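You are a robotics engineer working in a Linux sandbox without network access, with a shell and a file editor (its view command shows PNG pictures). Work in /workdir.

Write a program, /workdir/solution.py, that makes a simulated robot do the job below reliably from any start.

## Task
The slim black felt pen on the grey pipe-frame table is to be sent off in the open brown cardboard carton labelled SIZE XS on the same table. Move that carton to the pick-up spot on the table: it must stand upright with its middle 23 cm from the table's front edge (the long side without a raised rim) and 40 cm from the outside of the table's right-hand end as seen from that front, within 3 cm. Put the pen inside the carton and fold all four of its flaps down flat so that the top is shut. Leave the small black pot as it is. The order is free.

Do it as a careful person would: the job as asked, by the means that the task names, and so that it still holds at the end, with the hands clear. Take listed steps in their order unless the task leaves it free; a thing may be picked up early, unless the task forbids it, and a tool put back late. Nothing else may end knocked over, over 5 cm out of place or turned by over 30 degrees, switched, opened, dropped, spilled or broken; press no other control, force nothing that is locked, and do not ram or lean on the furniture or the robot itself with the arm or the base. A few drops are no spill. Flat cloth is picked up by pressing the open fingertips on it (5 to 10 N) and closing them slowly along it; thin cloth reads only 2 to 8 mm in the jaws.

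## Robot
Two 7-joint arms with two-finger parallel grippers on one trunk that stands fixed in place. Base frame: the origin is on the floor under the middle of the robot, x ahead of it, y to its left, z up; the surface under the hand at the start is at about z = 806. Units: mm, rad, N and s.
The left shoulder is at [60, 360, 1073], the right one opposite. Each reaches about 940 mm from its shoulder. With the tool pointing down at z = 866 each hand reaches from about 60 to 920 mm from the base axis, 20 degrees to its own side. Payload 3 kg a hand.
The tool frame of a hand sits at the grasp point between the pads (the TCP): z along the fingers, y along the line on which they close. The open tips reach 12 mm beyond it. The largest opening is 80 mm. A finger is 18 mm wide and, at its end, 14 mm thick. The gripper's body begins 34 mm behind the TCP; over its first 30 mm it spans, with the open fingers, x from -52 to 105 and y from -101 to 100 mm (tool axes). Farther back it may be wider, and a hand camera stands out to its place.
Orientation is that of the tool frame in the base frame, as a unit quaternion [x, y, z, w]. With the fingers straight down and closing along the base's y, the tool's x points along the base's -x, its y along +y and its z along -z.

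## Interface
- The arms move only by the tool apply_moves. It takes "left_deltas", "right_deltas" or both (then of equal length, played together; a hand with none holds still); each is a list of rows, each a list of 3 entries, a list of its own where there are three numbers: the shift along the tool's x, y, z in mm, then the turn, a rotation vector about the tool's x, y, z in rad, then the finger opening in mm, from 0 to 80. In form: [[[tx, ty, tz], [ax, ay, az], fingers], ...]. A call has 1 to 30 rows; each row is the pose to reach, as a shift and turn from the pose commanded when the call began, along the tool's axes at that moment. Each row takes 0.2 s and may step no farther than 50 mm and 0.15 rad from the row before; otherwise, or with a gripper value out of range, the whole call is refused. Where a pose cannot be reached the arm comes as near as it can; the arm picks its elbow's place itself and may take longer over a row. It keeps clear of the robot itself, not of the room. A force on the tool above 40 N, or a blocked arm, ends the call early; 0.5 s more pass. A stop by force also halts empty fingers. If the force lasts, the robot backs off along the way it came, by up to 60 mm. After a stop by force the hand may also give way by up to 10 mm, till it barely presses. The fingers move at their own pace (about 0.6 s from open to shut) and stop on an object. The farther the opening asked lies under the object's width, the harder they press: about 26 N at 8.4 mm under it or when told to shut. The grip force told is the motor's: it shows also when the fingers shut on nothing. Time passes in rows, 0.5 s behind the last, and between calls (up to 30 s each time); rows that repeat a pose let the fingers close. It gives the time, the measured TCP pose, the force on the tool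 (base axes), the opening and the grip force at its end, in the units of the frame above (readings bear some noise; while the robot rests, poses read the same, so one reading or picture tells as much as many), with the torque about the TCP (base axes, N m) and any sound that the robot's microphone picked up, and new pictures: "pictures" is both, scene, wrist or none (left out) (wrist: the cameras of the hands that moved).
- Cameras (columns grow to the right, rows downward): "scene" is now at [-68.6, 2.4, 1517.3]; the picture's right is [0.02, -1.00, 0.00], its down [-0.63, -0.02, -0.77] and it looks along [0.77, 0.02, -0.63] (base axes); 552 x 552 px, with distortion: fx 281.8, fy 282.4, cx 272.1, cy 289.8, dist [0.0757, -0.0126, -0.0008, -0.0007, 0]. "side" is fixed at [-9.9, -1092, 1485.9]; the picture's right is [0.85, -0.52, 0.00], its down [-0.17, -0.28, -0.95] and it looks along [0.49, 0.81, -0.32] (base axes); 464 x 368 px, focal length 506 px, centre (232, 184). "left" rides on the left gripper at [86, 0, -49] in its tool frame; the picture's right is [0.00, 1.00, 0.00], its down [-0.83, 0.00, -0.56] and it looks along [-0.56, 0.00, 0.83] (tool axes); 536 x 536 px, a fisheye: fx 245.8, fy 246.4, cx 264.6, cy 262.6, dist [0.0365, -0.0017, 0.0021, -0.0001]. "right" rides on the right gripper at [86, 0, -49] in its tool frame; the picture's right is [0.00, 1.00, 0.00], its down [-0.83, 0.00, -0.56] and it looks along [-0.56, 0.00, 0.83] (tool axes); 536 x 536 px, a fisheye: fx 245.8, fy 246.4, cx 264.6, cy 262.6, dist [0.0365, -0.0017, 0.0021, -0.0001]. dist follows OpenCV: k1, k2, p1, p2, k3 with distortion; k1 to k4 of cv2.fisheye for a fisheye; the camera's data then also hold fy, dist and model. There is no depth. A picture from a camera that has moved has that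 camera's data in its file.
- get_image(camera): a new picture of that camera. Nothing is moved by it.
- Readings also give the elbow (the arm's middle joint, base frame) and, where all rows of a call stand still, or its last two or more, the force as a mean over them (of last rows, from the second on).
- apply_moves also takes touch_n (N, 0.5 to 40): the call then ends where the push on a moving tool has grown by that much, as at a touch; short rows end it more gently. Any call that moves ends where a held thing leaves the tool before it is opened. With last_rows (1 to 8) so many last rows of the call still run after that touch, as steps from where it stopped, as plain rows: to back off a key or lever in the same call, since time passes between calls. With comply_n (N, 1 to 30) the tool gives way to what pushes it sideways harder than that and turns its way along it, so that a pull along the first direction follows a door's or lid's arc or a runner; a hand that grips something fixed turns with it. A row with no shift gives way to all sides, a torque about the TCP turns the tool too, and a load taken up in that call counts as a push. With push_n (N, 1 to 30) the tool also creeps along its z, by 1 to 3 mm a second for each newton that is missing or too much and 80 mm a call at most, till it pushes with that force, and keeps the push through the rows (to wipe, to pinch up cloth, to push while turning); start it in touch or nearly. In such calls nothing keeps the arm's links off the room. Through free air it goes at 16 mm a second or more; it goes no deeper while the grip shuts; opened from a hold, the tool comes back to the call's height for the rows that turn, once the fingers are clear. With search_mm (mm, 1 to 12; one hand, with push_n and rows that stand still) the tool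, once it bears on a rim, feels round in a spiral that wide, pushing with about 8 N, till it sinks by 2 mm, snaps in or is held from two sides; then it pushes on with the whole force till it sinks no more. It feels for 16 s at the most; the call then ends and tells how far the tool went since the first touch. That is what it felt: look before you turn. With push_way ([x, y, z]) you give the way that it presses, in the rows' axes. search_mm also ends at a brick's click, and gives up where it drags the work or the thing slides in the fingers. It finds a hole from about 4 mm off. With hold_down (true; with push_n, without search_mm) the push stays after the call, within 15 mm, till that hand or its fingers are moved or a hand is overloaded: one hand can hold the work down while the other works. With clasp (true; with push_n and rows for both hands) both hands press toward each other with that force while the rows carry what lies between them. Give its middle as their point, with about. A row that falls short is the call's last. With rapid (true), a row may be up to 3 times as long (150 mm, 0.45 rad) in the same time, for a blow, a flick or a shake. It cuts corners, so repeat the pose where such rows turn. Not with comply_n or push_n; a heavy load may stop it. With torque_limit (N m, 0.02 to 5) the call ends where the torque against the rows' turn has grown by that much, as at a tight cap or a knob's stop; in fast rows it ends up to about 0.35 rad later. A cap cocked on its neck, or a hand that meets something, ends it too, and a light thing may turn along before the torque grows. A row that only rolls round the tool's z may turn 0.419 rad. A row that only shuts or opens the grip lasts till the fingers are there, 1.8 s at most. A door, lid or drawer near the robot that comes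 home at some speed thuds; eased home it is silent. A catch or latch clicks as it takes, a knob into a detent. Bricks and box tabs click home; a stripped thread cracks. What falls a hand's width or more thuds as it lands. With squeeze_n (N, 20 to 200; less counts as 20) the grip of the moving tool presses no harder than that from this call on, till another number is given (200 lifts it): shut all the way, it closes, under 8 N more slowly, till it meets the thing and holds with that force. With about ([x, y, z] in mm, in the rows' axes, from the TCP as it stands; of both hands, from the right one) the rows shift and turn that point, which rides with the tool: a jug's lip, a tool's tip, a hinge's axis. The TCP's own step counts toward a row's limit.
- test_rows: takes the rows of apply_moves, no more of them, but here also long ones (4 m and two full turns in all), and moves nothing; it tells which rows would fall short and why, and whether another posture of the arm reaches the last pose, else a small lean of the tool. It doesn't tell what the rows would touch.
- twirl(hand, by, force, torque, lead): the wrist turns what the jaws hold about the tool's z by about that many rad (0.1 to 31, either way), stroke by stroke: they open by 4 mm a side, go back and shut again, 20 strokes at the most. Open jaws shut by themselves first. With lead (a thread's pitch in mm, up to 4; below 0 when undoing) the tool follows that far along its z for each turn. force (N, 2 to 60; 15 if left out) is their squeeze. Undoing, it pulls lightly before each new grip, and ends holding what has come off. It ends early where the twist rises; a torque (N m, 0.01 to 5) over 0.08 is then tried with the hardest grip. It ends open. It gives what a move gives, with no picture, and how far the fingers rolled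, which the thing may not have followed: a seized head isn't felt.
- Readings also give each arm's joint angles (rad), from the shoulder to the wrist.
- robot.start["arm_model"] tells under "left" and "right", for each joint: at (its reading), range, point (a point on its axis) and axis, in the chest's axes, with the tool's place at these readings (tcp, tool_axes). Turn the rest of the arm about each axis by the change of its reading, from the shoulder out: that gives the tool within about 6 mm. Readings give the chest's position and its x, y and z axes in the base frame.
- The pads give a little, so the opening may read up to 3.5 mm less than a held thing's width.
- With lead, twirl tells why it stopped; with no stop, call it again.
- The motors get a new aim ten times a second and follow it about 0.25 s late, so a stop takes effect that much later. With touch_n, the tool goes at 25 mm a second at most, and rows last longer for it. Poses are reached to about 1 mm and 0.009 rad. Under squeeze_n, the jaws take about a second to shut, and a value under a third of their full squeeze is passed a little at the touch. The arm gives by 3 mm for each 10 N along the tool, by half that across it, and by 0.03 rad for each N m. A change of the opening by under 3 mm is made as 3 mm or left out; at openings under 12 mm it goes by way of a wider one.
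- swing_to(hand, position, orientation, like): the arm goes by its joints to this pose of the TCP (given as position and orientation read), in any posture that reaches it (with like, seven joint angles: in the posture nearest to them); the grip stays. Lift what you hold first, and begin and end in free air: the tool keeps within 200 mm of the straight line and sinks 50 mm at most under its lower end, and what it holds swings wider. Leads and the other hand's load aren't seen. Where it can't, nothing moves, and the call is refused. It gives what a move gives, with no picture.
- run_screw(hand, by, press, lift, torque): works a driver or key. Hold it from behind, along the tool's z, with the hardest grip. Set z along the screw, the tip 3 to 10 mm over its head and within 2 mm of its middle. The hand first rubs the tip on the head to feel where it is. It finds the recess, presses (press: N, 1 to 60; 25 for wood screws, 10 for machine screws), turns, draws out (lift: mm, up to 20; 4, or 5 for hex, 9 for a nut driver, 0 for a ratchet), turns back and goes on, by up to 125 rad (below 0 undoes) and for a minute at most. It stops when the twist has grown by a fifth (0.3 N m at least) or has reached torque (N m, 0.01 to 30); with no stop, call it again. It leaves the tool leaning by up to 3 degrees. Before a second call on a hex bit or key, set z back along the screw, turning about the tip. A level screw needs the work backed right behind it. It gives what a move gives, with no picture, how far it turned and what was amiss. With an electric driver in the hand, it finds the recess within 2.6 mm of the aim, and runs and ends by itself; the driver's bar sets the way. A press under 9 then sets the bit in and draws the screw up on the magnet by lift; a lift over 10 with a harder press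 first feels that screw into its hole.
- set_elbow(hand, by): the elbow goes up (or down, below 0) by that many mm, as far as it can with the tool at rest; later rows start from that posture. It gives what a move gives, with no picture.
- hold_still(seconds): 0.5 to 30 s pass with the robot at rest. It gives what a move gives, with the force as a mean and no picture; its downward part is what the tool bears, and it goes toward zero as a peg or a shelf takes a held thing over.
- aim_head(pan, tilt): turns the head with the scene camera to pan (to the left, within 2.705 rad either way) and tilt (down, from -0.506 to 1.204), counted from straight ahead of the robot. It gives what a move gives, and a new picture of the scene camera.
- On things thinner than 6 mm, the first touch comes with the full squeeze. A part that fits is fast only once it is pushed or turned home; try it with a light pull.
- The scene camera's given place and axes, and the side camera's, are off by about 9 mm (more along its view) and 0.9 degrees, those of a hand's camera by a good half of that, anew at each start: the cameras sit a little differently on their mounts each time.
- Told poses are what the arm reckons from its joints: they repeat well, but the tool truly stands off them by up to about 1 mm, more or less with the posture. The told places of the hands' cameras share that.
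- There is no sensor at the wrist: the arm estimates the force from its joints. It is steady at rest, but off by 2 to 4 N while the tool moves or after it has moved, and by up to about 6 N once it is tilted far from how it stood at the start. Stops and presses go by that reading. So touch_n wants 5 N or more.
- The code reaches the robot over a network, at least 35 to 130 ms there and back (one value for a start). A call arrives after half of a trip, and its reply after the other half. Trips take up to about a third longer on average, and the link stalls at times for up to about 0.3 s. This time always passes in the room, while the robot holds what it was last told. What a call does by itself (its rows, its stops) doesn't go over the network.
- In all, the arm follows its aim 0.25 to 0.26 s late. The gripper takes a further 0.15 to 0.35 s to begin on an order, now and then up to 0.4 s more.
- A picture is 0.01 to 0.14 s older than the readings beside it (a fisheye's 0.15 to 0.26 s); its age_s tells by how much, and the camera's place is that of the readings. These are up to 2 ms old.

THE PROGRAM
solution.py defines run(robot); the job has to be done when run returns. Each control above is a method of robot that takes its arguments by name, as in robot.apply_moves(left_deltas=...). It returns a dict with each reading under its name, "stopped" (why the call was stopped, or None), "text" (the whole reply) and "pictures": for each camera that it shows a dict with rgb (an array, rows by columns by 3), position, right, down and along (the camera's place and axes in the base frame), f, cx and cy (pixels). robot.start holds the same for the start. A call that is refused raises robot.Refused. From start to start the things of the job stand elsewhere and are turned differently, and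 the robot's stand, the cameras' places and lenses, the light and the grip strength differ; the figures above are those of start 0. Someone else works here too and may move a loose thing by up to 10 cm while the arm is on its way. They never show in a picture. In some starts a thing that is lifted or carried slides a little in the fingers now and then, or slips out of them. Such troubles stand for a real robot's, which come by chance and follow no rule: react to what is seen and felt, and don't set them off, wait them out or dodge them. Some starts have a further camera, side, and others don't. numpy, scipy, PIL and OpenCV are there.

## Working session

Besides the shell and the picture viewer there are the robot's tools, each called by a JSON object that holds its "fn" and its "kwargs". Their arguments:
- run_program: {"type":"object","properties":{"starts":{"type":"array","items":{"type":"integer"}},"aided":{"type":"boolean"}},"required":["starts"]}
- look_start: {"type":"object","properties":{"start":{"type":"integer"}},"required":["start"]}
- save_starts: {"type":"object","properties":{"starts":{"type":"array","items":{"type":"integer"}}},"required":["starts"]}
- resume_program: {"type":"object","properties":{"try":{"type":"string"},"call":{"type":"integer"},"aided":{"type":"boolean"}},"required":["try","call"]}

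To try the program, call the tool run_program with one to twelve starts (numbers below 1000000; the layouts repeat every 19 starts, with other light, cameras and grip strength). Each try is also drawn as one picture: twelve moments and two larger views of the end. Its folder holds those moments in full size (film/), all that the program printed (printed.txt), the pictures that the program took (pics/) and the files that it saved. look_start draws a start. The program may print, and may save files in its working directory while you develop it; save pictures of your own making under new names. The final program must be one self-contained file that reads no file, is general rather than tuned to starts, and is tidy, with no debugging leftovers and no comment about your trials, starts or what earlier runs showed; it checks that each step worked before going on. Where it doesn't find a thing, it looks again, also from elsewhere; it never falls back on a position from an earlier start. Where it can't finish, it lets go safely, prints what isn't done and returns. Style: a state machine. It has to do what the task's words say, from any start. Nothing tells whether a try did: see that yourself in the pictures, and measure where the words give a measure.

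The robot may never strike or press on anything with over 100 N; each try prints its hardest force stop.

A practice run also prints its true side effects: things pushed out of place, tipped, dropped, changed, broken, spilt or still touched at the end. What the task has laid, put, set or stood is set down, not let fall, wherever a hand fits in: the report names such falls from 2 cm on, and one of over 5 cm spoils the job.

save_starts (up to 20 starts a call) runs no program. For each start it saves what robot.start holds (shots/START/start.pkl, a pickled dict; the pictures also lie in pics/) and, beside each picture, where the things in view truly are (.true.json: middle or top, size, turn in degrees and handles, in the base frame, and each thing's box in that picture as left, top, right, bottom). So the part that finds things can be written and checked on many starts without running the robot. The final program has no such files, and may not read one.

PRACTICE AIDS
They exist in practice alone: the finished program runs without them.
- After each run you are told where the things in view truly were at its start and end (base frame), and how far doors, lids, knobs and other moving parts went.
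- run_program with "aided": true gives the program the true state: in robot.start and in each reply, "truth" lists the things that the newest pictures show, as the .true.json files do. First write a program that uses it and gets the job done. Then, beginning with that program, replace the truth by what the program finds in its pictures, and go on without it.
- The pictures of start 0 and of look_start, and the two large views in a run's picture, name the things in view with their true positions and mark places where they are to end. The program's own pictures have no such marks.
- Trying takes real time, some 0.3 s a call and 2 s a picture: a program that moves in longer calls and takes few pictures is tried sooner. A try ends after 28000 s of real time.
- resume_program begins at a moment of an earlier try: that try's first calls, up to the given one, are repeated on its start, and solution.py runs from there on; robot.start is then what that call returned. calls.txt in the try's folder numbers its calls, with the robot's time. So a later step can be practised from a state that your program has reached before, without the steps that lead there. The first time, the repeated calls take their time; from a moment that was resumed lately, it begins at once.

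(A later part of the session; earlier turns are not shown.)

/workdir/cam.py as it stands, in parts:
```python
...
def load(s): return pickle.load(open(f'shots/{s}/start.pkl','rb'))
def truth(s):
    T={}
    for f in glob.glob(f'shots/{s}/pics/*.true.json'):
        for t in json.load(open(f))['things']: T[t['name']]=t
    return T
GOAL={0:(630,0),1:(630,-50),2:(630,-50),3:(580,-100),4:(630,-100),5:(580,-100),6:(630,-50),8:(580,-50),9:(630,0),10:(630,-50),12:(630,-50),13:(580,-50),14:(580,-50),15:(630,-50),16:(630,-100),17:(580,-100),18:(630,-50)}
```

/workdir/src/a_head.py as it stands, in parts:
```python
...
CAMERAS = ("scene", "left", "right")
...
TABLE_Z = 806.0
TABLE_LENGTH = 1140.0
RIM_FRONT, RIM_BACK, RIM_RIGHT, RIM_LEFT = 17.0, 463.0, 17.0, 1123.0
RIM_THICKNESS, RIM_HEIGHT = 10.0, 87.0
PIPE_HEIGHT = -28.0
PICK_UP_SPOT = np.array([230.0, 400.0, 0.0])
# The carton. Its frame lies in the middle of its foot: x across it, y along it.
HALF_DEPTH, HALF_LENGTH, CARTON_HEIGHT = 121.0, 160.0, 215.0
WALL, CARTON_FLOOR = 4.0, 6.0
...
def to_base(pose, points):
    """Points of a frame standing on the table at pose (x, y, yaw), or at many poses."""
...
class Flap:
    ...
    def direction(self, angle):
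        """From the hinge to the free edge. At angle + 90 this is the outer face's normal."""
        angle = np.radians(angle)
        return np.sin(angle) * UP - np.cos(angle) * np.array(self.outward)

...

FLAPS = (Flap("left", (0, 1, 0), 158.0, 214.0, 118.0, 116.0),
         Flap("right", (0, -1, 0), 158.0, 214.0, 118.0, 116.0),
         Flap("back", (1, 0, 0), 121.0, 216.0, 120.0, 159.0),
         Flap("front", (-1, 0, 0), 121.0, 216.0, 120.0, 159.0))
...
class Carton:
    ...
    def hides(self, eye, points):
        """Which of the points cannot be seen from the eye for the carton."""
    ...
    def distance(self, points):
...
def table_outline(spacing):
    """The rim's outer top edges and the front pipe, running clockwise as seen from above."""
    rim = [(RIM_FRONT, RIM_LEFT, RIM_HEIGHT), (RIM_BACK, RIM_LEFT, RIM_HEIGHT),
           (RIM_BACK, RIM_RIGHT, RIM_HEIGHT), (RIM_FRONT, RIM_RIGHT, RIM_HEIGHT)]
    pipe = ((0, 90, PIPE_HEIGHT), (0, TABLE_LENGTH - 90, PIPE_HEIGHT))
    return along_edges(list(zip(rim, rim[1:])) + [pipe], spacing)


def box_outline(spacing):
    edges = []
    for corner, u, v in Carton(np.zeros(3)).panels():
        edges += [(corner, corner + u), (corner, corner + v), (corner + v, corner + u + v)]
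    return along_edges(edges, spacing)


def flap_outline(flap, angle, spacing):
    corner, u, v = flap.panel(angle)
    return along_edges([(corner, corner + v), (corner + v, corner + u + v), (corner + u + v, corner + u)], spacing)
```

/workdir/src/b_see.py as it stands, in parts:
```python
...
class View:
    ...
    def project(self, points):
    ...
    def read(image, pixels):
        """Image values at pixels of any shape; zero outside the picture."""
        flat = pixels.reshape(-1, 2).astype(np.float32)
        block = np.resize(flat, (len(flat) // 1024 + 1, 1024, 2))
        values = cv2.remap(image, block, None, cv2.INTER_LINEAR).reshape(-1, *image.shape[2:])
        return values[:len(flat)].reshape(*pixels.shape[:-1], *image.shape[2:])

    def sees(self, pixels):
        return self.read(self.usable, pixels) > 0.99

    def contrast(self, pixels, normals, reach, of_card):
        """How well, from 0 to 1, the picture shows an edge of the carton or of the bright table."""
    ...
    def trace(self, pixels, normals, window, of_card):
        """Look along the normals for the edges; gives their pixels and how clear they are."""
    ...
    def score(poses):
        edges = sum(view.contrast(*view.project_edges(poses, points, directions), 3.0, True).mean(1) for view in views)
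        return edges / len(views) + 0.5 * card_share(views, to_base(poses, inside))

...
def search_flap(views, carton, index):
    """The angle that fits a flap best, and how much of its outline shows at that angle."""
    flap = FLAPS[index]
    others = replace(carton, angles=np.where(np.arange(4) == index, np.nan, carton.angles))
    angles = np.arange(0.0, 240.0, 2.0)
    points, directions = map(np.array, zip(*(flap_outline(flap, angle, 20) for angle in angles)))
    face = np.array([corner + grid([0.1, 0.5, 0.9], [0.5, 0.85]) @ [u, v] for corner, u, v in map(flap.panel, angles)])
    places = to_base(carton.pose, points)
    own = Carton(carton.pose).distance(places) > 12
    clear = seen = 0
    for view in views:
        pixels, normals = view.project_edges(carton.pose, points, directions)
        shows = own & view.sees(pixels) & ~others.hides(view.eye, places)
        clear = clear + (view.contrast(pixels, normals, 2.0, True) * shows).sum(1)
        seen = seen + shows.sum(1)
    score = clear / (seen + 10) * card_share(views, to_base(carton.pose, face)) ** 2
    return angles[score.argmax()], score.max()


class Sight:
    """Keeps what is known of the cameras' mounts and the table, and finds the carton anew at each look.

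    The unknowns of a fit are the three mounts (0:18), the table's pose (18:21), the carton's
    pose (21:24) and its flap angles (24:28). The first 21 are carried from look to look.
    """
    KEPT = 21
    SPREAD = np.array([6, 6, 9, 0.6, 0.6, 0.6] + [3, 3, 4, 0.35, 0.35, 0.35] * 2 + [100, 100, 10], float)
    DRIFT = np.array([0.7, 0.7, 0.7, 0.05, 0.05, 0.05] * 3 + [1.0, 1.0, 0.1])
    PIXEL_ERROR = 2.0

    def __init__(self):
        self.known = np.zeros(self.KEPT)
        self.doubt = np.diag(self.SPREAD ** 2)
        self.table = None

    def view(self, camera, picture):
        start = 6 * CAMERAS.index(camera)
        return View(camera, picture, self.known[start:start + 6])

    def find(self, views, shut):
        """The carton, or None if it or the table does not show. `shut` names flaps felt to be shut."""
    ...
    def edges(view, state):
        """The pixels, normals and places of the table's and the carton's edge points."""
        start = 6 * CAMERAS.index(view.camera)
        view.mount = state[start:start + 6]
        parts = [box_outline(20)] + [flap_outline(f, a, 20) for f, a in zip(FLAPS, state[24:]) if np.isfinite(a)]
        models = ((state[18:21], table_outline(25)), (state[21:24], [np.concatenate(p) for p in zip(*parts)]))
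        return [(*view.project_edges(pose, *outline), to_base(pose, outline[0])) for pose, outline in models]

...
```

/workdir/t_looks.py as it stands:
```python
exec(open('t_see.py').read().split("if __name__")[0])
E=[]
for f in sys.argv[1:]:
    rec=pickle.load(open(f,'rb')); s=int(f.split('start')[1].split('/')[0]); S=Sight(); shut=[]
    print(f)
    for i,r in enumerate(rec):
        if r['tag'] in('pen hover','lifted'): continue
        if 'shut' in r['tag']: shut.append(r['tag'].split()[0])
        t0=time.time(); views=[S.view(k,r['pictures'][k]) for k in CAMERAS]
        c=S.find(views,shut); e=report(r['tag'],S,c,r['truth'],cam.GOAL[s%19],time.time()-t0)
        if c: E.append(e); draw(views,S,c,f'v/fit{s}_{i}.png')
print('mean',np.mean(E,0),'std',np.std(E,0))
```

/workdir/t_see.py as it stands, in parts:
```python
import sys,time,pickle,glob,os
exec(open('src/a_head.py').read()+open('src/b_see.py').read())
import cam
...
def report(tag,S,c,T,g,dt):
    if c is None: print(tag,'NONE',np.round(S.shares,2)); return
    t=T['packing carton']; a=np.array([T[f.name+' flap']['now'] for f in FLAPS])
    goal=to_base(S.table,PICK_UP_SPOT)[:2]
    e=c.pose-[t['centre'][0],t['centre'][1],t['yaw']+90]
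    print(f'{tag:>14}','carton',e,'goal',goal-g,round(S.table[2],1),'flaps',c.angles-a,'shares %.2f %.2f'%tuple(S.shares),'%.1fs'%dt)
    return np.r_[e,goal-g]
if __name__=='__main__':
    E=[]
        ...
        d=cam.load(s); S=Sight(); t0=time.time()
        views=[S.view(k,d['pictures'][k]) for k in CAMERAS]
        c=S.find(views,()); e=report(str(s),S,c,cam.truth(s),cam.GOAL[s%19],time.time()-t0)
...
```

```bash
cd /workdir && cat > t_cal.py <<'E'
exec(open('t_see.py').read().split("if __name__")[0])
from scipy.optimize import least_squares
# collect traced table/carton edge pixels with the true poses, then fit geometry + mounts
data=[]
for ri,f in enumerate(sorted(glob.glob('runs/010_start*/looks.pkl'))+['runs/009_start0/looks.pkl']):
    rec=pickle.load(open(f,'rb')); s=int(f.split('start')[1].split('/')[0]); S=Sight(); shut=[]
    g=cam.GOAL[s%19]; tp=np.array([g[0]-230,g[1]-400,0.])
    for r in rec:
        if r['tag'] in('pen hover','lifted','hover'): continue
        if 'shut' in r['tag']: shut.append(r['tag'].split()[0])
        views=[S.view(k,r['pictures'][k]) for k in CAMERAS]; c=S.find(views,shut)
        if r['tag']=='park': continue
        t=r['truth']['packing carton']; a=np.array([r['truth'][f.name+' flap']['now'] for f in FLAPS])
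        ct=Carton(np.array([t['centre'][0],t['centre'][1],t['yaw']+90]),a)
        st=np.concatenate([S.known,c.pose,np.where(abs(c.angles-a)>10,a,c.angles)])
        for v in views:
            item=dict(run=ri,tp=tp,ct=ct,view=v,parts=[])
            for k,(px,n,pl) in enumerate(S.edges(v,st)):
                sh=v.sees(px)&~Carton(st[21:24],st[24:]).hides(v.eye,pl); fo,cl=v.trace(px,n,3.5,k==1)
                item['parts'].append((fo,n,cl*sh))
            v.colours=v.light=v.card=v.usable=None; v.picture={k:x for k,x in v.picture.items() if k!='rgb'}
            data.append(item)
pickle.dump(data,open('cal.pkl','wb'))
E
python3 t_cal.py && cat > t_cal2.py <<'E'
exec(open('t_see.py').read().split("if __name__")[0])
from scipy.optimize import least_squares
data=pickle.load(open('cal.pkl','rb'))
P0,D0=table_outline(25)
grp=np.where(P0[:,2]<0,3,np.where(abs(P0[:,0]-RIM_BACK)<.1,1,np.where(P0[:,1]>500,0,2)))
nb=len(box_outline(20)[0])
names='left back right rimH pipeX pipeZ | depth length height  sHinge sZ sLen sHalf  lHinge lZ lLen lHalf'
def res(x):
    g=x[:17]; M=x[17:].reshape(-1,3,6); out=[(M/Sight.SPREAD[:18].reshape(3,6)).ravel()*2]
    P=P0.copy(); P[grp==0,1]+=g[0]; P[grp==1,0]+=g[1]; P[grp==2,1]+=g[2]; P[grp<3,2]+=g[3]; P[grp==3,0]+=g[4]; P[grp==3,2]+=g[5]
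    B=box_outline(20)[0]*[1+g[6]/HALF_DEPTH,1+g[7]/HALF_LENGTH,1+g[8]/CARTON_HEIGHT]
    FL=[replace(f,hinge_distance=f.hinge_distance+h[0],hinge_height=f.hinge_height+h[1],length=f.length+h[2],half_width=f.half_width+h[3]) for f,h in zip(FLAPS,[g[9:13]]*2+[g[13:17]]*2)]
    for d in data:
        v=d['view']; v.mount=M[d['run'],CAMERAS.index(v.camera)]
        C=[B]
        for f,f0,a in zip(FL,FLAPS,d['ct'].angles):
            p=flap_outline(f0,a,20)[0]-f0.hinge
            C.append(f.hinge+np.outer(p@f0.axis*f.half_width/f0.half_width,f0.axis)+np.outer(p@f0.direction(a)*f.length/f0.length,f0.direction(a)))
        for (fo,n,w),pts in zip(d['parts'],(to_base(d['tp'],P),to_base(d['ct'].pose,np.concatenate(C)))):
            k=w>0.15; out.append(((fo[k]-v.project(pts[k]))*n[k]).sum(1)*np.sqrt(w[k]))
    return np.concatenate(out)
x=np.zeros(17+18*7)
r=least_squares(res,x,loss='soft_l1',f_scale=1.0,max_nfev=8)
r=least_squares(res,r.x,loss='cauchy',f_scale=0.7,max_nfev=10)
print(names); print(r.x[:17]); print(r.x[17:].reshape(-1,18)); print(np.median(abs(r.fun)))
E
time python3 t_cal2.py
```

```text
left back right rimH pipeX pipeZ | depth length height  sHinge sZ sLen sHalf  lHinge lZ lLen lHalf
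[ 8.3  7.8  1.7 -0.2  3.3  2.4 -0.2 -1.   3.5 -0.4  3.1 -0.4 -0.8  1.6  2.9 -0.6  0.8]
[[  7.3  -0.2 -12.8  -0.5  -0.5   0.5  -2.4   3.5 -14.5  -0.2  -0.5  -0.2  -2.   -2.1 -11.7   0.2  -0.4  -0.5]
 [  6.6   1.8  17.2   0.2   1.3   0.3   3.5  -3.6 -13.8  -0.2   0.2  -0.3   1.3   2.8  -0.1   0.2  -0.1   0. ]
 [ 10.4  -4.5   4.5  -0.   -0.4  -0.3   5.7   0.9  -1.6  -0.2  -0.4  -0.3   2.4  -2.    0.2   0.2  -0.    0. ]
 [ 15.9  -0.8  -5.5  -0.6   0.1   0.1   6.   -2.5  -1.6   0.1  -0.1   0.1   5.4   3.6 -14.   -0.4  -0.   -0.2]
 [  0.7  -9.    8.1  -0.4   0.5   0.3   1.6  -3.1   0.9   0.5   0.1   0.4   0.5  -2.2   1.3   0.1   0.2  -0.1]
 [  6.8  -0.9   8.8   0.6  -0.1   0.4   9.    2.5   1.2   0.    0.    0.1   3.7   3.7  -0.9  -0.4  -0.1  -0.6]
 [  2.1  -0.1 -13.6   1.3   0.7  -0.1   2.4  -0.3  -9.8  -0.4   0.2   0.1   1.8   2.8  -6.4  -0.3   0.1   0.2]]
0.31369569981918616
real	3m19.858s
user	3m23.796s
sys	0m1.016s
```

```bash
cd /workdir && python3 - <<'E'
s=open('src/a_head.py').read()
s=s.replace("17.0, 463.0, 17.0, 1123.0","17.0, 469.0, 19.0, 1130.0").replace("PIPE_HEIGHT = -28.0","PIPE_EDGE, PIPE_HEIGHT = 3.0, -26.0").replace("TABLE_LENGTH = 1140.0","TABLE_LENGTH = 1148.0")
s=s.replace("((0, 90, PIPE_HEIGHT), (0, TABLE_LENGTH - 90, PIPE_HEIGHT))","((PIPE_EDGE, 90, PIPE_HEIGHT), (PIPE_EDGE, TABLE_LENGTH - 90, PIPE_HEIGHT))")
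s=s.replace("121.0, 160.0, 215.0","121.0, 159.0, 216.0").replace("158.0, 214.0, 118.0, 116.0","158.0, 215.0, 118.0, 115.0").replace("121.0, 216.0, 120.0, 159.0","122.0, 217.0, 119.5, 159.5")
open('src/a_head.py','w').write(s)
s=open('src/b_see.py').read()
s=s.replace("[6, 6, 9, 0.6, 0.6, 0.6] + [3, 3, 4, 0.35, 0.35, 0.35]","[6, 6, 12, 0.6, 0.6, 0.6] + [3.5, 3.5, 8, 0.35, 0.35, 0.35]")
s=s.replace("own = Carton(carton.pose).distance(places) > 12","own = others.distance(places) > 12")
s=s.replace("view.contrast(pixels, normals, 2.0, True) * shows","view.contrast(pixels, normals, 3.0, True) * shows")
s=s.replace("    return angles[score.argmax()], score.max()","    if DBG is not None: DBG.append((index, angles, score))\n    return angles[score.argmax()], score.max()")
s="DBG=None\n"+s
open('src/b_see.py','w').write(s)
s=open('t_looks.py').read()
s=s.replace("c=S.find(views,shut);","DBG=[]; c=S.find(views,shut);").replace("        if c: E","""        o=''
        for k,an,sc in DBG[-4:]:
            near=abs(an-r['truth'][FLAPS[k].name+' flap']['now'])<15; j=np.where(near,0,sc).argmax()
            o+='  %s true %.2f other %.2f@%d'%(FLAPS[k].name,sc[near].max(),sc[j],an[j])
        print('                 ',o)
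        if c: E""")
open('t_looks.py','w').write(s)
E
python3 t_looks.py runs/010_start{28,31,33}/looks.pkl > a.txt & python3 t_looks.py runs/010_start{21,24,26}/looks.pkl > b.txt; wait; cat a.txt b.txt | cut -c1-150
```

```text
runs/010_start28/looks.pkl
          park carton [ 1.2 -3.2 -0.3] goal [ 2.4 -4.6] -0.3 flaps [-0.5 -0.6  2.2 -0.3] shares 0.67 0.80 1.5s
                    left true 0.75 other 0.20@14  right true 0.78 other 0.40@214  back true 0.72 other 0.53@130  front true 0.78 other 0.47@92
         hover carton [ 0.9 -0.6 -0.1] goal [ 1.3 -2.7] -0.2 flaps [-0.3 -0.6  5.   0.3] shares 0.56 0.79 0.9s
                    left true 0.73 other 0.20@14  right true 0.68 other 0.17@12  back true 0.60 other 0.46@130  front true 0.78 other 0.42@136
         moved carton [-0.5 -1.5 -0. ] goal [ 0.9 -2.2] -0.1 flaps [-0.9 -1.2  1.   0.3] shares 0.66 0.79 0.9s
                    left true 0.78 other 0.22@36  right true 0.77 other 0.27@32  back true 0.75 other 0.64@130  front true 0.65 other 0.38@0
        pen in carton [-1.  -1.5  0. ] goal [ 0.9 -2.3] -0.1 flaps [-0.5 -1.2  1.8 -0.1] shares 0.66 0.77 0.9s
                    left true 0.76 other 0.22@34  right true 0.77 other 0.26@32  back true 0.74 other 0.66@130  front true 0.73 other 0.31@0
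     left shut carton [ 0.8 -0.9 -0.1] goal [ 0.8 -2.1] -0.1 flaps [-0.7 -1.3 -0.2  0.8] shares 0.67 0.77 1.1s
                    left true 0.76 other 0.22@18  right true 0.77 other 0.28@32  back true 0.75 other 0.64@130  front true 0.74 other 0.23@0
    right shut carton [ 1.1 -1.   0. ] goal [ 0.8 -1.9] -0.0 flaps [-0.3 -0.4 -1.2  1. ] shares 0.67 0.82 1.0s
                    left true 0.76 other 0.23@18  right true 0.76 other 0.24@32  back true 0.75 other 0.58@130  front true 0.76 other 0.27@4
     back shut carton [ 1.2 -1.   0. ] goal [ 0.7 -1.7] -0.0 flaps [-0.4 -0.7 -0.1  1.2] shares 0.67 0.73 1.0s
                    left true 0.58 other 0.10@18  right true 0.58 other 0.10@16  back true 0.38 other 0.16@222  front true 0.74 other 0.72@6
    front shut carton [ 0.2 -1.4  0.1] goal [ 0.8 -1.5] -0.0 flaps [-1.9  5.4  0.7  0.4] shares 0.65 0.73 1.0s
                    left true 0.09 other 0.10@34  right true 0.09 other 0.09@32  back true 0.10 other 0.18@222  front true 0.44 other 0.27@110
runs/010_start31/looks.pkl
          park carton [ 1.7 -2.8  0.1] goal [ 3.2 -3. ] 0.1 flaps [-1.4 -1.7  0.5 -1.7] shares 0.72 0.78 1.3s
                    left true 0.70 other 0.28@94  right true 0.60 other 0.21@54  back true 0.78 other 0.53@130  front true 0.57 other 0.42@6
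         hover carton [ 1.8  0.2 -0.1] goal [ 1.8 -1.9] -0.1 flaps [-0.1 -0.9  2.1  1. ] shares 0.53 0.73 0.8s
                    left true 0.73 other 0.18@28  right true 0.53 other 0.22@24  back true 0.71 other 0.41@130  front true 0.70 other 0.34@142
         moved carton [ 0.4 -0.7 -0.3] goal [ 1.9 -1.5] -0.0 flaps [-0.6 -0.9 -0.3 -4.1] shares 0.76 0.79 0.9s
                    left true 0.76 other 0.29@214  right true 0.69 other 0.29@30  back true 0.82 other 0.65@130  front true 0.54 other 0.36@0
        pen in carton [ 1.  -0.3 -0.4] goal [ 1.9 -1.4] -0.0 flaps [-0.4 -0.8  0.9  1.4] shares 0.77 0.82 0.8s
                    left true 0.78 other 0.31@214  right true 0.70 other 0.27@28  back true 0.81 other 0.66@130  front true 0.63 other 0.38@12
     left shut carton [ 1.4  0.  -0.4] goal [ 2.1 -1.6] -0.0 flaps [-0.6 -1.3 -0.3  1.7] shares 0.76 0.77 0.9s
                    left true 0.71 other 0.25@34  right true 0.69 other 0.31@30  back true 0.81 other 0.66@130  front true 0.66 other 0.34@4
    right shut carton [ 1.8 -0.4 -0.3] goal [ 2.2 -1.5] -0.0 flaps [-0.3 -0.7 -0.9  1.9] shares 0.77 0.78 0.8s
                    left true 0.72 other 0.35@34  right true 0.75 other 0.26@16  back true 0.80 other 0.64@130  front true 0.64 other 0.29@4
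     back shut carton [ 2.1 -0.7 -0.3] goal [ 2.1 -1.4] -0.0 flaps [-0.3 -0.9  0.4  2.2] shares 0.77 0.70 0.9s
                    left true 0.60 other 0.13@34  right true 0.60 other 0.13@16  back true 0.38 other 0.12@28  front true 0.66 other 0.61@6
    front shut carton [ 0.5 -0.7 -0.4] goal [ 1.8 -1.2] 0.0 flaps [-7.1  7.2  1.1  0.8] shares 0.77 0.67 0.9s
                    left true 0.08 other 0.10@36  right true 0.07 other 0.08@30  back true 0.09 other 0.13@220  front true 0.28 other 0.27@112
runs/010_start33/looks.pkl
          park carton [-5.9 -4.6 -0.2] goal [-3.6 -5.2] -0.1 flaps [-1.1 -1.8  1.4 -2.7] shares 0.83 0.79 1.3s
                    left true 0.82 other 0.31@224  right true 0.70 other 0.20@90  back true 0.83 other 0.66@130  front true 0.59 other 0.40@36
         hover carton [-1.3  0.3 -0.1] goal [-0.2 -0.8] -0.0 flaps [-0.2 -2.2  5.7 -2. ] shares 0.76 0.74 0.8s
                    left true 0.70 other 0.17@26  right true 0.60 other 0.18@26  back true 0.46 other 0.35@130  front true 0.71 other 0.35@136
         moved carton [-2.2 -0.9 -0.1] goal [-0.7 -0.9] -0.0 flaps [-0.7 -1.   0.6 -0.1] shares 0.84 0.79 0.8s
                    left true 0.77 other 0.34@214  right true 0.70 other 0.24@30  back true 0.81 other 0.65@130  front true 0.63 other 0.33@8
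        pen in carton [-1.5 -0.9 -0.1] goal [-0.6 -1.1] -0.0 flaps [-0.5 -1.1  1.4  0.5] shares 0.84 0.79 0.8s
                    left true 0.77 other 0.34@214  right true 0.70 other 0.25@28  back true 0.80 other 0.66@130  front true 0.64 other 0.36@98
     left shut carton [-0.7 -0.2 -0.1] goal [-0.5 -1.1] -0.0 flaps [-0.7 -1.1 -0.   1.5] shares 0.85 0.77 0.9s
                    left true 0.74 other 0.28@20  right true 0.71 other 0.26@28  back true 0.81 other 0.66@130  front true 0.67 other 0.29@98
    right shut carton [-0.1 -0.3  0. ] goal [-0.4 -1. ] -0.0 flaps [-0.4 -0.5 -0.5  1.6] shares 0.85 0.77 0.9s
                    left true 0.74 other 0.35@18  right true 0.75 other 0.28@16  back true 0.80 other 0.64@130  front true 0.71 other 0.23@98
     back shut carton [ 0.2 -0.5  0.2] goal [-0.5 -0.8] -0.0 flaps [-0.6 -0.8  0.3  1.9] shares 0.85 0.70 0.9s
                    left true 0.58 other 0.14@18  right true 0.58 other 0.11@16  back true 0.38 other 0.20@226  front true 0.71 other 0.70@6
    front shut carton [-2.2 -0.5  0.1] goal [-0.7 -0.7] -0.0 flaps [7.  6.6 1.4 1.4] shares 0.85 0.65 0.9s
                    left true 0.11 other 0.08@36  right true 0.09 other 0.07@30  back true 0.13 other 0.32@226  front true 0.33 other 0.32@100
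mean [ 0.  -1.  -0.1  0.8 -1.8] std [1.7 1.1 0.2 1.4 1.1]
runs/010_start21/looks.pkl
          park carton [ 2.4  4.3 -0.2] goal [4.2 4.8] 0.0 flaps [  -0.5   -0.7  -89.6 -108.1] shares 0.74 0.62 1.4s
                    left true 0.74 other 0.21@34  right true 0.66 other 0.29@30  back true 0.49 other 0.51@22  front true 0.40 other 0.44@4
         hover carton [ 1.5  0.6 -0.1] goal [0.3 0.3] -0.1 flaps [ 0.  -1.   4.2 -0.9] shares 0.59 0.77 0.9s
                    left true 0.76 other 0.12@10  right true 0.76 other 0.20@26  back true 0.36 other 0.32@6  front true 0.71 other 0.39@146
         moved carton [-0.1  0.7 -0. ] goal [ 0.1 -0.1] -0.1 flaps [-0.1 -1.2 -2.2 -4. ] shares 0.75 0.76 1.0s
                    left true 0.81 other 0.26@214  right true 0.74 other 0.27@30  back true 0.52 other 0.48@14  front true 0.58 other 0.38@0
        pen in carton [-0.2  0.8 -0.1] goal [ 0.2 -0.4] -0.2 flaps [-0.2 -1.4 -0.8  1.7] shares 0.74 0.74 1.0s
                    left true 0.81 other 0.24@214  right true 0.73 other 0.27@32  back true 0.51 other 0.47@14  front true 0.65 other 0.35@10
     left shut carton [0.6 0.7 0.1] goal [ 0.3 -0.5] -0.2 flaps [-0.9 -1.5 -1.2  2.1] shares 0.75 0.74 0.9s
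                    left true 0.70 other 0.23@34  right true 0.72 other 0.29@32  back true 0.47 other 0.43@130  front true 0.67 other 0.32@10
    right shut carton [ 0.5 -0.3 -0. ] goal [ 0.4 -0.5] -0.2 flaps [-0.8 -0.5 -1.4  2.1] shares 0.73 0.76 1.0s
                    left true 0.72 other 0.27@36  right true 0.75 other 0.26@30  back true 0.49 other 0.44@130  front true 0.66 other 0.30@4
     back shut carton [ 0.4 -0.6 -0. ] goal [ 0.2 -0.4] -0.2 flaps [-0.7 -0.6  0.3  1.9] shares 0.71 0.68 1.0s
                    left true 0.58 other 0.12@36  right true 0.58 other 0.16@30  back true 0.41 other 0.25@222  front true 0.66 other 0.63@6
    front shut carton [-1.9 -0.7 -0.2] goal [ 0.  -0.3] -0.2 flaps [6.4 6.3 1.2 0.9] shares 0.72 0.59 0.9s
                    left true 0.11 other 0.10@36  right true 0.11 other 0.11@32  back true 0.16 other 0.35@222  front true 0.37 other 0.24@110
runs/010_start24/looks.pkl
          park carton [-0.9 -0.7 -0.2] goal [2.4 1.2] -0.1 flaps [-0.8 -1.8  1.1  0.4] shares 0.61 0.78 1.3s
                    left true 0.78 other 0.23@10  right true 0.69 other 0.23@10  back true 0.86 other 0.73@130  front true 0.78 other 0.30@30
         hover carton [ 0.9  0.7 -0.1] goal [3.1 1.1] -0.1 flaps [-0.4 -1.3  1.4 -0.9] shares 0.46 0.77 0.8s
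                    left true 0.65 other 0.22@10  right true 0.56 other 0.23@10  back true 0.63 other 0.49@130  front true 0.76 other 0.37@136
         moved carton [-0.8 -0.2 -0.3] goal [ 1.9 -0.3] -0.0 flaps [-0.6 -1.3  0.1  0.2] shares 0.72 0.73 0.9s
                    left true 0.75 other 0.27@218  right true 0.68 other 0.20@28  back true 0.84 other 0.70@130  front true 0.75 other 0.33@98
        pen in carton [-0.2 -0.3 -0.2] goal [ 1.8 -0.6] -0.0 flaps [-0.4 -1.3  1.5  0.4] shares 0.73 0.78 0.8s
                    left true 0.76 other 0.27@218  right true 0.70 other 0.19@28  back true 0.85 other 0.72@130  front true 0.74 other 0.30@98
     left shut carton [ 0.6  0.6 -0.4] goal [ 1.8 -0.6] -0.0 flaps [-0.4 -1.5 -0.1  1.3] shares 0.73 0.79 0.8s
                    left true 0.76 other 0.30@16  right true 0.71 other 0.22@28  back true 0.84 other 0.70@130  front true 0.76 other 0.28@98
    right shut carton [ 1.6 -0.5 -0.2] goal [ 1.8 -0.4] -0.1 flaps [-0.3 -0.2 -1.3  1.6] shares 0.74 0.82 0.8s
                    left true 0.76 other 0.35@18  right true 0.76 other 0.22@60  back true 0.83 other 0.69@130  front true 0.79 other 0.30@4
     back shut carton [ 1.6 -0.6 -0.2] goal [ 1.6 -0.3] -0.1 flaps [-0.6 -0.3  0.2  1.7] shares 0.74 0.70 0.9s
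                    left true 0.58 other 0.21@18  right true 0.58 other 0.10@18  back true 0.41 other 0.20@226  front true 0.77 other 0.71@6
    front shut carton [ 0.2 -1.1 -0.2] goal [ 1.6 -0.2] -0.1 flaps [5.9 6.1 1.2 0.7] shares 0.75 0.69 0.9s
                    left true 0.12 other 0.08@40  right true 0.11 other 0.06@18  back true 0.27 other 0.25@226  front true 0.47 other 0.27@102
runs/010_start26/looks.pkl
          park carton [-0.7 -1.1 -0.1] goal [ 0.  -1.4] 0.1 flaps [-0.3 -0.9  1.4 -1.1] shares 0.75 0.75 1.2s
                    left true 0.75 other 0.24@18  right true 0.64 other 0.26@26  back true 0.73 other 0.59@130  front true 0.56 other 0.43@4
         hover carton [0.7 0.7 0.1] goal [1.  0.2] 0.1 flaps [ 0.2 -1.   3.4 -0.7] shares 0.64 0.73 0.9s
                    left true 0.74 other 0.15@26  right true 0.55 other 0.19@26  back true 0.59 other 0.39@130  front true 0.63 other 0.35@144
         moved carton [-0.3  0.5 -0. ] goal [1.  0.4] 0.1 flaps [-0.7 -0.9 -0.  -5. ] shares 0.75 0.74 0.8s
                    left true 0.79 other 0.26@216  right true 0.69 other 0.19@26  back true 0.78 other 0.68@130  front true 0.48 other 0.37@0
        pen in carton [ 1.1  1.  -0.1] goal [1.2 0.5] 0.1 flaps [-0.1 -0.7  0.9  1.6] shares 0.77 0.77 0.9s
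                    left true 0.79 other 0.27@218  right true 0.69 other 0.23@26  back true 0.79 other 0.69@130  front true 0.63 other 0.41@8
     left shut carton [ 2.   0.9 -0.2] goal [ 1.6 -0. ] 0.0 flaps [-0.4 -0.9 -0.5  2.1] shares 0.77 0.75 0.8s
                    left true 0.68 other 0.22@18  right true 0.71 other 0.23@26  back true 0.80 other 0.70@130  front true 0.66 other 0.35@10
    right shut carton [ 1.3  0.  -0.2] goal [ 1.5 -0.1] 0.0 flaps [-0.2 -0.1 -0.5  1.9] shares 0.77 0.78 0.9s
                    left true 0.70 other 0.32@16  right true 0.74 other 0.21@16  back true 0.79 other 0.71@130  front true 0.67 other 0.29@4
     back shut carton [ 1.9 -0.1 -0.2] goal [1.3 0. ] 0.0 flaps [-0.2 -0.1  0.4  2.2] shares 0.77 0.69 0.9s
                    left true 0.60 other 0.14@16  right true 0.60 other 0.10@16  back true 0.42 other 0.17@222  front true 0.66 other 0.61@6
    front shut carton [-2.6 -0.8 -0.5] goal [ 1. -0.] 0.0 flaps [ 6.9 -6.8 -0.5  2.2] shares 0.77 0.60 0.9s
                    left true 0.09 other 0.08@40  right true 0.11 other 0.06@30  back true 0.18 other 0.37@222  front true 0.28 other 0.22@110
mean [ 0.4  0.2 -0.1  1.3  0.1] std [1.2 1.1 0.1 1.  1.1]
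```

```bash
cd /workdir && ls runs/010_start24/pics | head -60 | tr '\n' ' '; python3 - <<'E'
import cam,numpy as np,pickle
cam.GOAL.update({7:(630,-100),11:(580,-50)})
for s in range(19):
    T=cam.truth(s); g=np.array(cam.GOAL[s]); c=np.array(T['packing carton']['centre'][:2]); p=T['slim felt pen']; pot=[v for k,v in T.items() if 'pot' in k][0]
    pc=np.array(p['centre'][:2])
    print(s,g,'carton',c,'reachL %.0f'%np.hypot(c[0]-60,c[1]+140-360),'pen rel',pc-g,'yaw',p['yaw'],'pot dist %.0f'%np.linalg.norm(pc-pot['centre'][:2]),np.array(pot['centre'][:2])-g)
print(pot, p)
print(pickle.load(open('shots/0/start.pkl','rb'))['arm_model']['left']['range'])
E
```

```text
000_left.json 000_left.png 000_right.json 000_right.png 000_scene.json 000_scene.png 000_side.json 000_side.png 002_scene.json 002_scene.png 003_left.json 003_left.png 004_right.json 004_right.png 006_scene.json 006_scene.png 007_left.json 007_left.png 008_right.json 008_right.png 011_scene.json 011_scene.png 019_scene.json 019_scene.png 020_left.json 020_left.png 021_right.json 021_right.png 023_scene.json 023_scene.png 024_left.json 024_left.png 025_right.json 025_right.png 032_scene.json 032_scene.png 033_left.json 033_left.png 034_right.json 034_right.png 041_left.json 041_left.png 043_left.json 043_left.png 044_left.json 044_left.png 047_scene.json 047_scene.png 048_left.json 048_left.png 049_right.json 049_right.png 056_scene.json 056_scene.png 059_scene.json 059_scene.png 064_scene.json 064_scene.png 065_left.json 065_left.png Traceback (most recent call last):
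  File "<stdin>", line 4, in <module>
IndexError: list index out of range
```

```bash
cd /workdir && python3 - <<'E'
import cam,numpy as np,pickle
from PIL import Image
cam.GOAL.update({7:(630,-100),11:(580,-50)})
print(list(cam.truth(0)))
for s in range(19):
    T=cam.truth(s); g=np.array(cam.GOAL[s]); c=np.array(T['packing carton']['centre'][:2]); p=T['slim felt pen']
    pc=np.array(p['centre'][:2])
    print(s,g,'carton',c,'reachL %.0f'%np.hypot(c[0]-60,c[1]+140-360),'pen rel',pc-g,'yaw',p['yaw'])
print(p)
print(pickle.load(open('shots/0/start.pkl','rb'))['arm_model']['left']['range'])
rows=[]
for s in (24,28):
    rows.append(np.hstack([np.array(Image.open(f'runs/010_start{s}/pics/{n}.png').convert('RGB')) for n in('024_left','043_left','044_left')]))
Image.fromarray(np.vstack(rows)).save('v/tmp.png')
E
```

```text
['packing carton', 'pipe table', 'slim felt pen', 'left flap', 'right flap', 'front flap', 'back flap']
0 [630   0] carton [ 632. -164.] reachL 689 pen rel [-37. 532.] yaw -178.0
1 [630 -50] carton [ 591. -145.] reachL 644 pen rel [-77. 497.] yaw -176.0
2 [630 -50] carton [735. -35.] reachL 722 pen rel [ 40. 440.] yaw -50.0
3 [ 580 -100] carton [ 674. -190.] reachL 738 pen rel [-110.  424.] yaw -80.0
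4 [ 630 -100] carton [ 578. -180.] reachL 654 pen rel [ 12. 495.] yaw 38.0
5 [ 580 -100] carton [ 554. -236.] reachL 672 pen rel [-154.  632.] yaw 40.0
6 [630 -50] carton [ 560. -168.] reachL 633 pen rel [-59. 567.] yaw -170.0
7 [ 630 -100] carton [ 698. -116.] reachL 721 pen rel [-95. 450.] yaw -153.0
8 [580 -50] carton [ 495. -110.] reachL 546 pen rel [-119.  448.] yaw -56.0
9 [630   0] carton [534.  83.] reachL 493 pen rel [  8. 483.] yaw 132.0
10 [630 -50] carton [ 576. -100.] reachL 607 pen rel [-53. 524.] yaw -125.0
11 [580 -50] carton [ 652. -225.] reachL 741 pen rel [-163.  491.] yaw -152.0
12 [630 -50] carton [ 701. -252.] reachL 796 pen rel [-161.  389.] yaw 96.0
13 [580 -50] carton [ 499. -203.] reachL 610 pen rel [-54. 576.] yaw -68.0
14 [580 -50] carton [ 542. -172.] reachL 621 pen rel [-105.  612.] yaw 0.0
15 [630 -50] carton [ 725. -166.] reachL 769 pen rel [-123.  374.] yaw -177.0
16 [ 630 -100] carton [ 523. -104.] reachL 565 pen rel [-157.  474.] yaw 22.0
17 [ 580 -100] carton [ 627. -232.] reachL 725 pen rel [ 40. 467.] yaw -43.0
18 [630 -50] carton [ 643. -135.] reachL 683 pen rel [-122.  581.] yaw 57.0
{'name': 'slim felt pen', 'centre': [508.0, 531.0, 813.0], 'size': [130.0, 13.0, 13.0], 'yaw': 57.0, 'tilt': 0, 'foot_top_z': [806.0, 819.0], 'box': [418, 139, 451, 179]}
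[[-2.86234, 2.86234], [-1.72788, 1.72788], [-2.86234, 2.86234], [0.10472, 3.03687], [-2.86234, 2.86234], [-0.57596, 3.12414], [-3.64774, 2.07694]]
```

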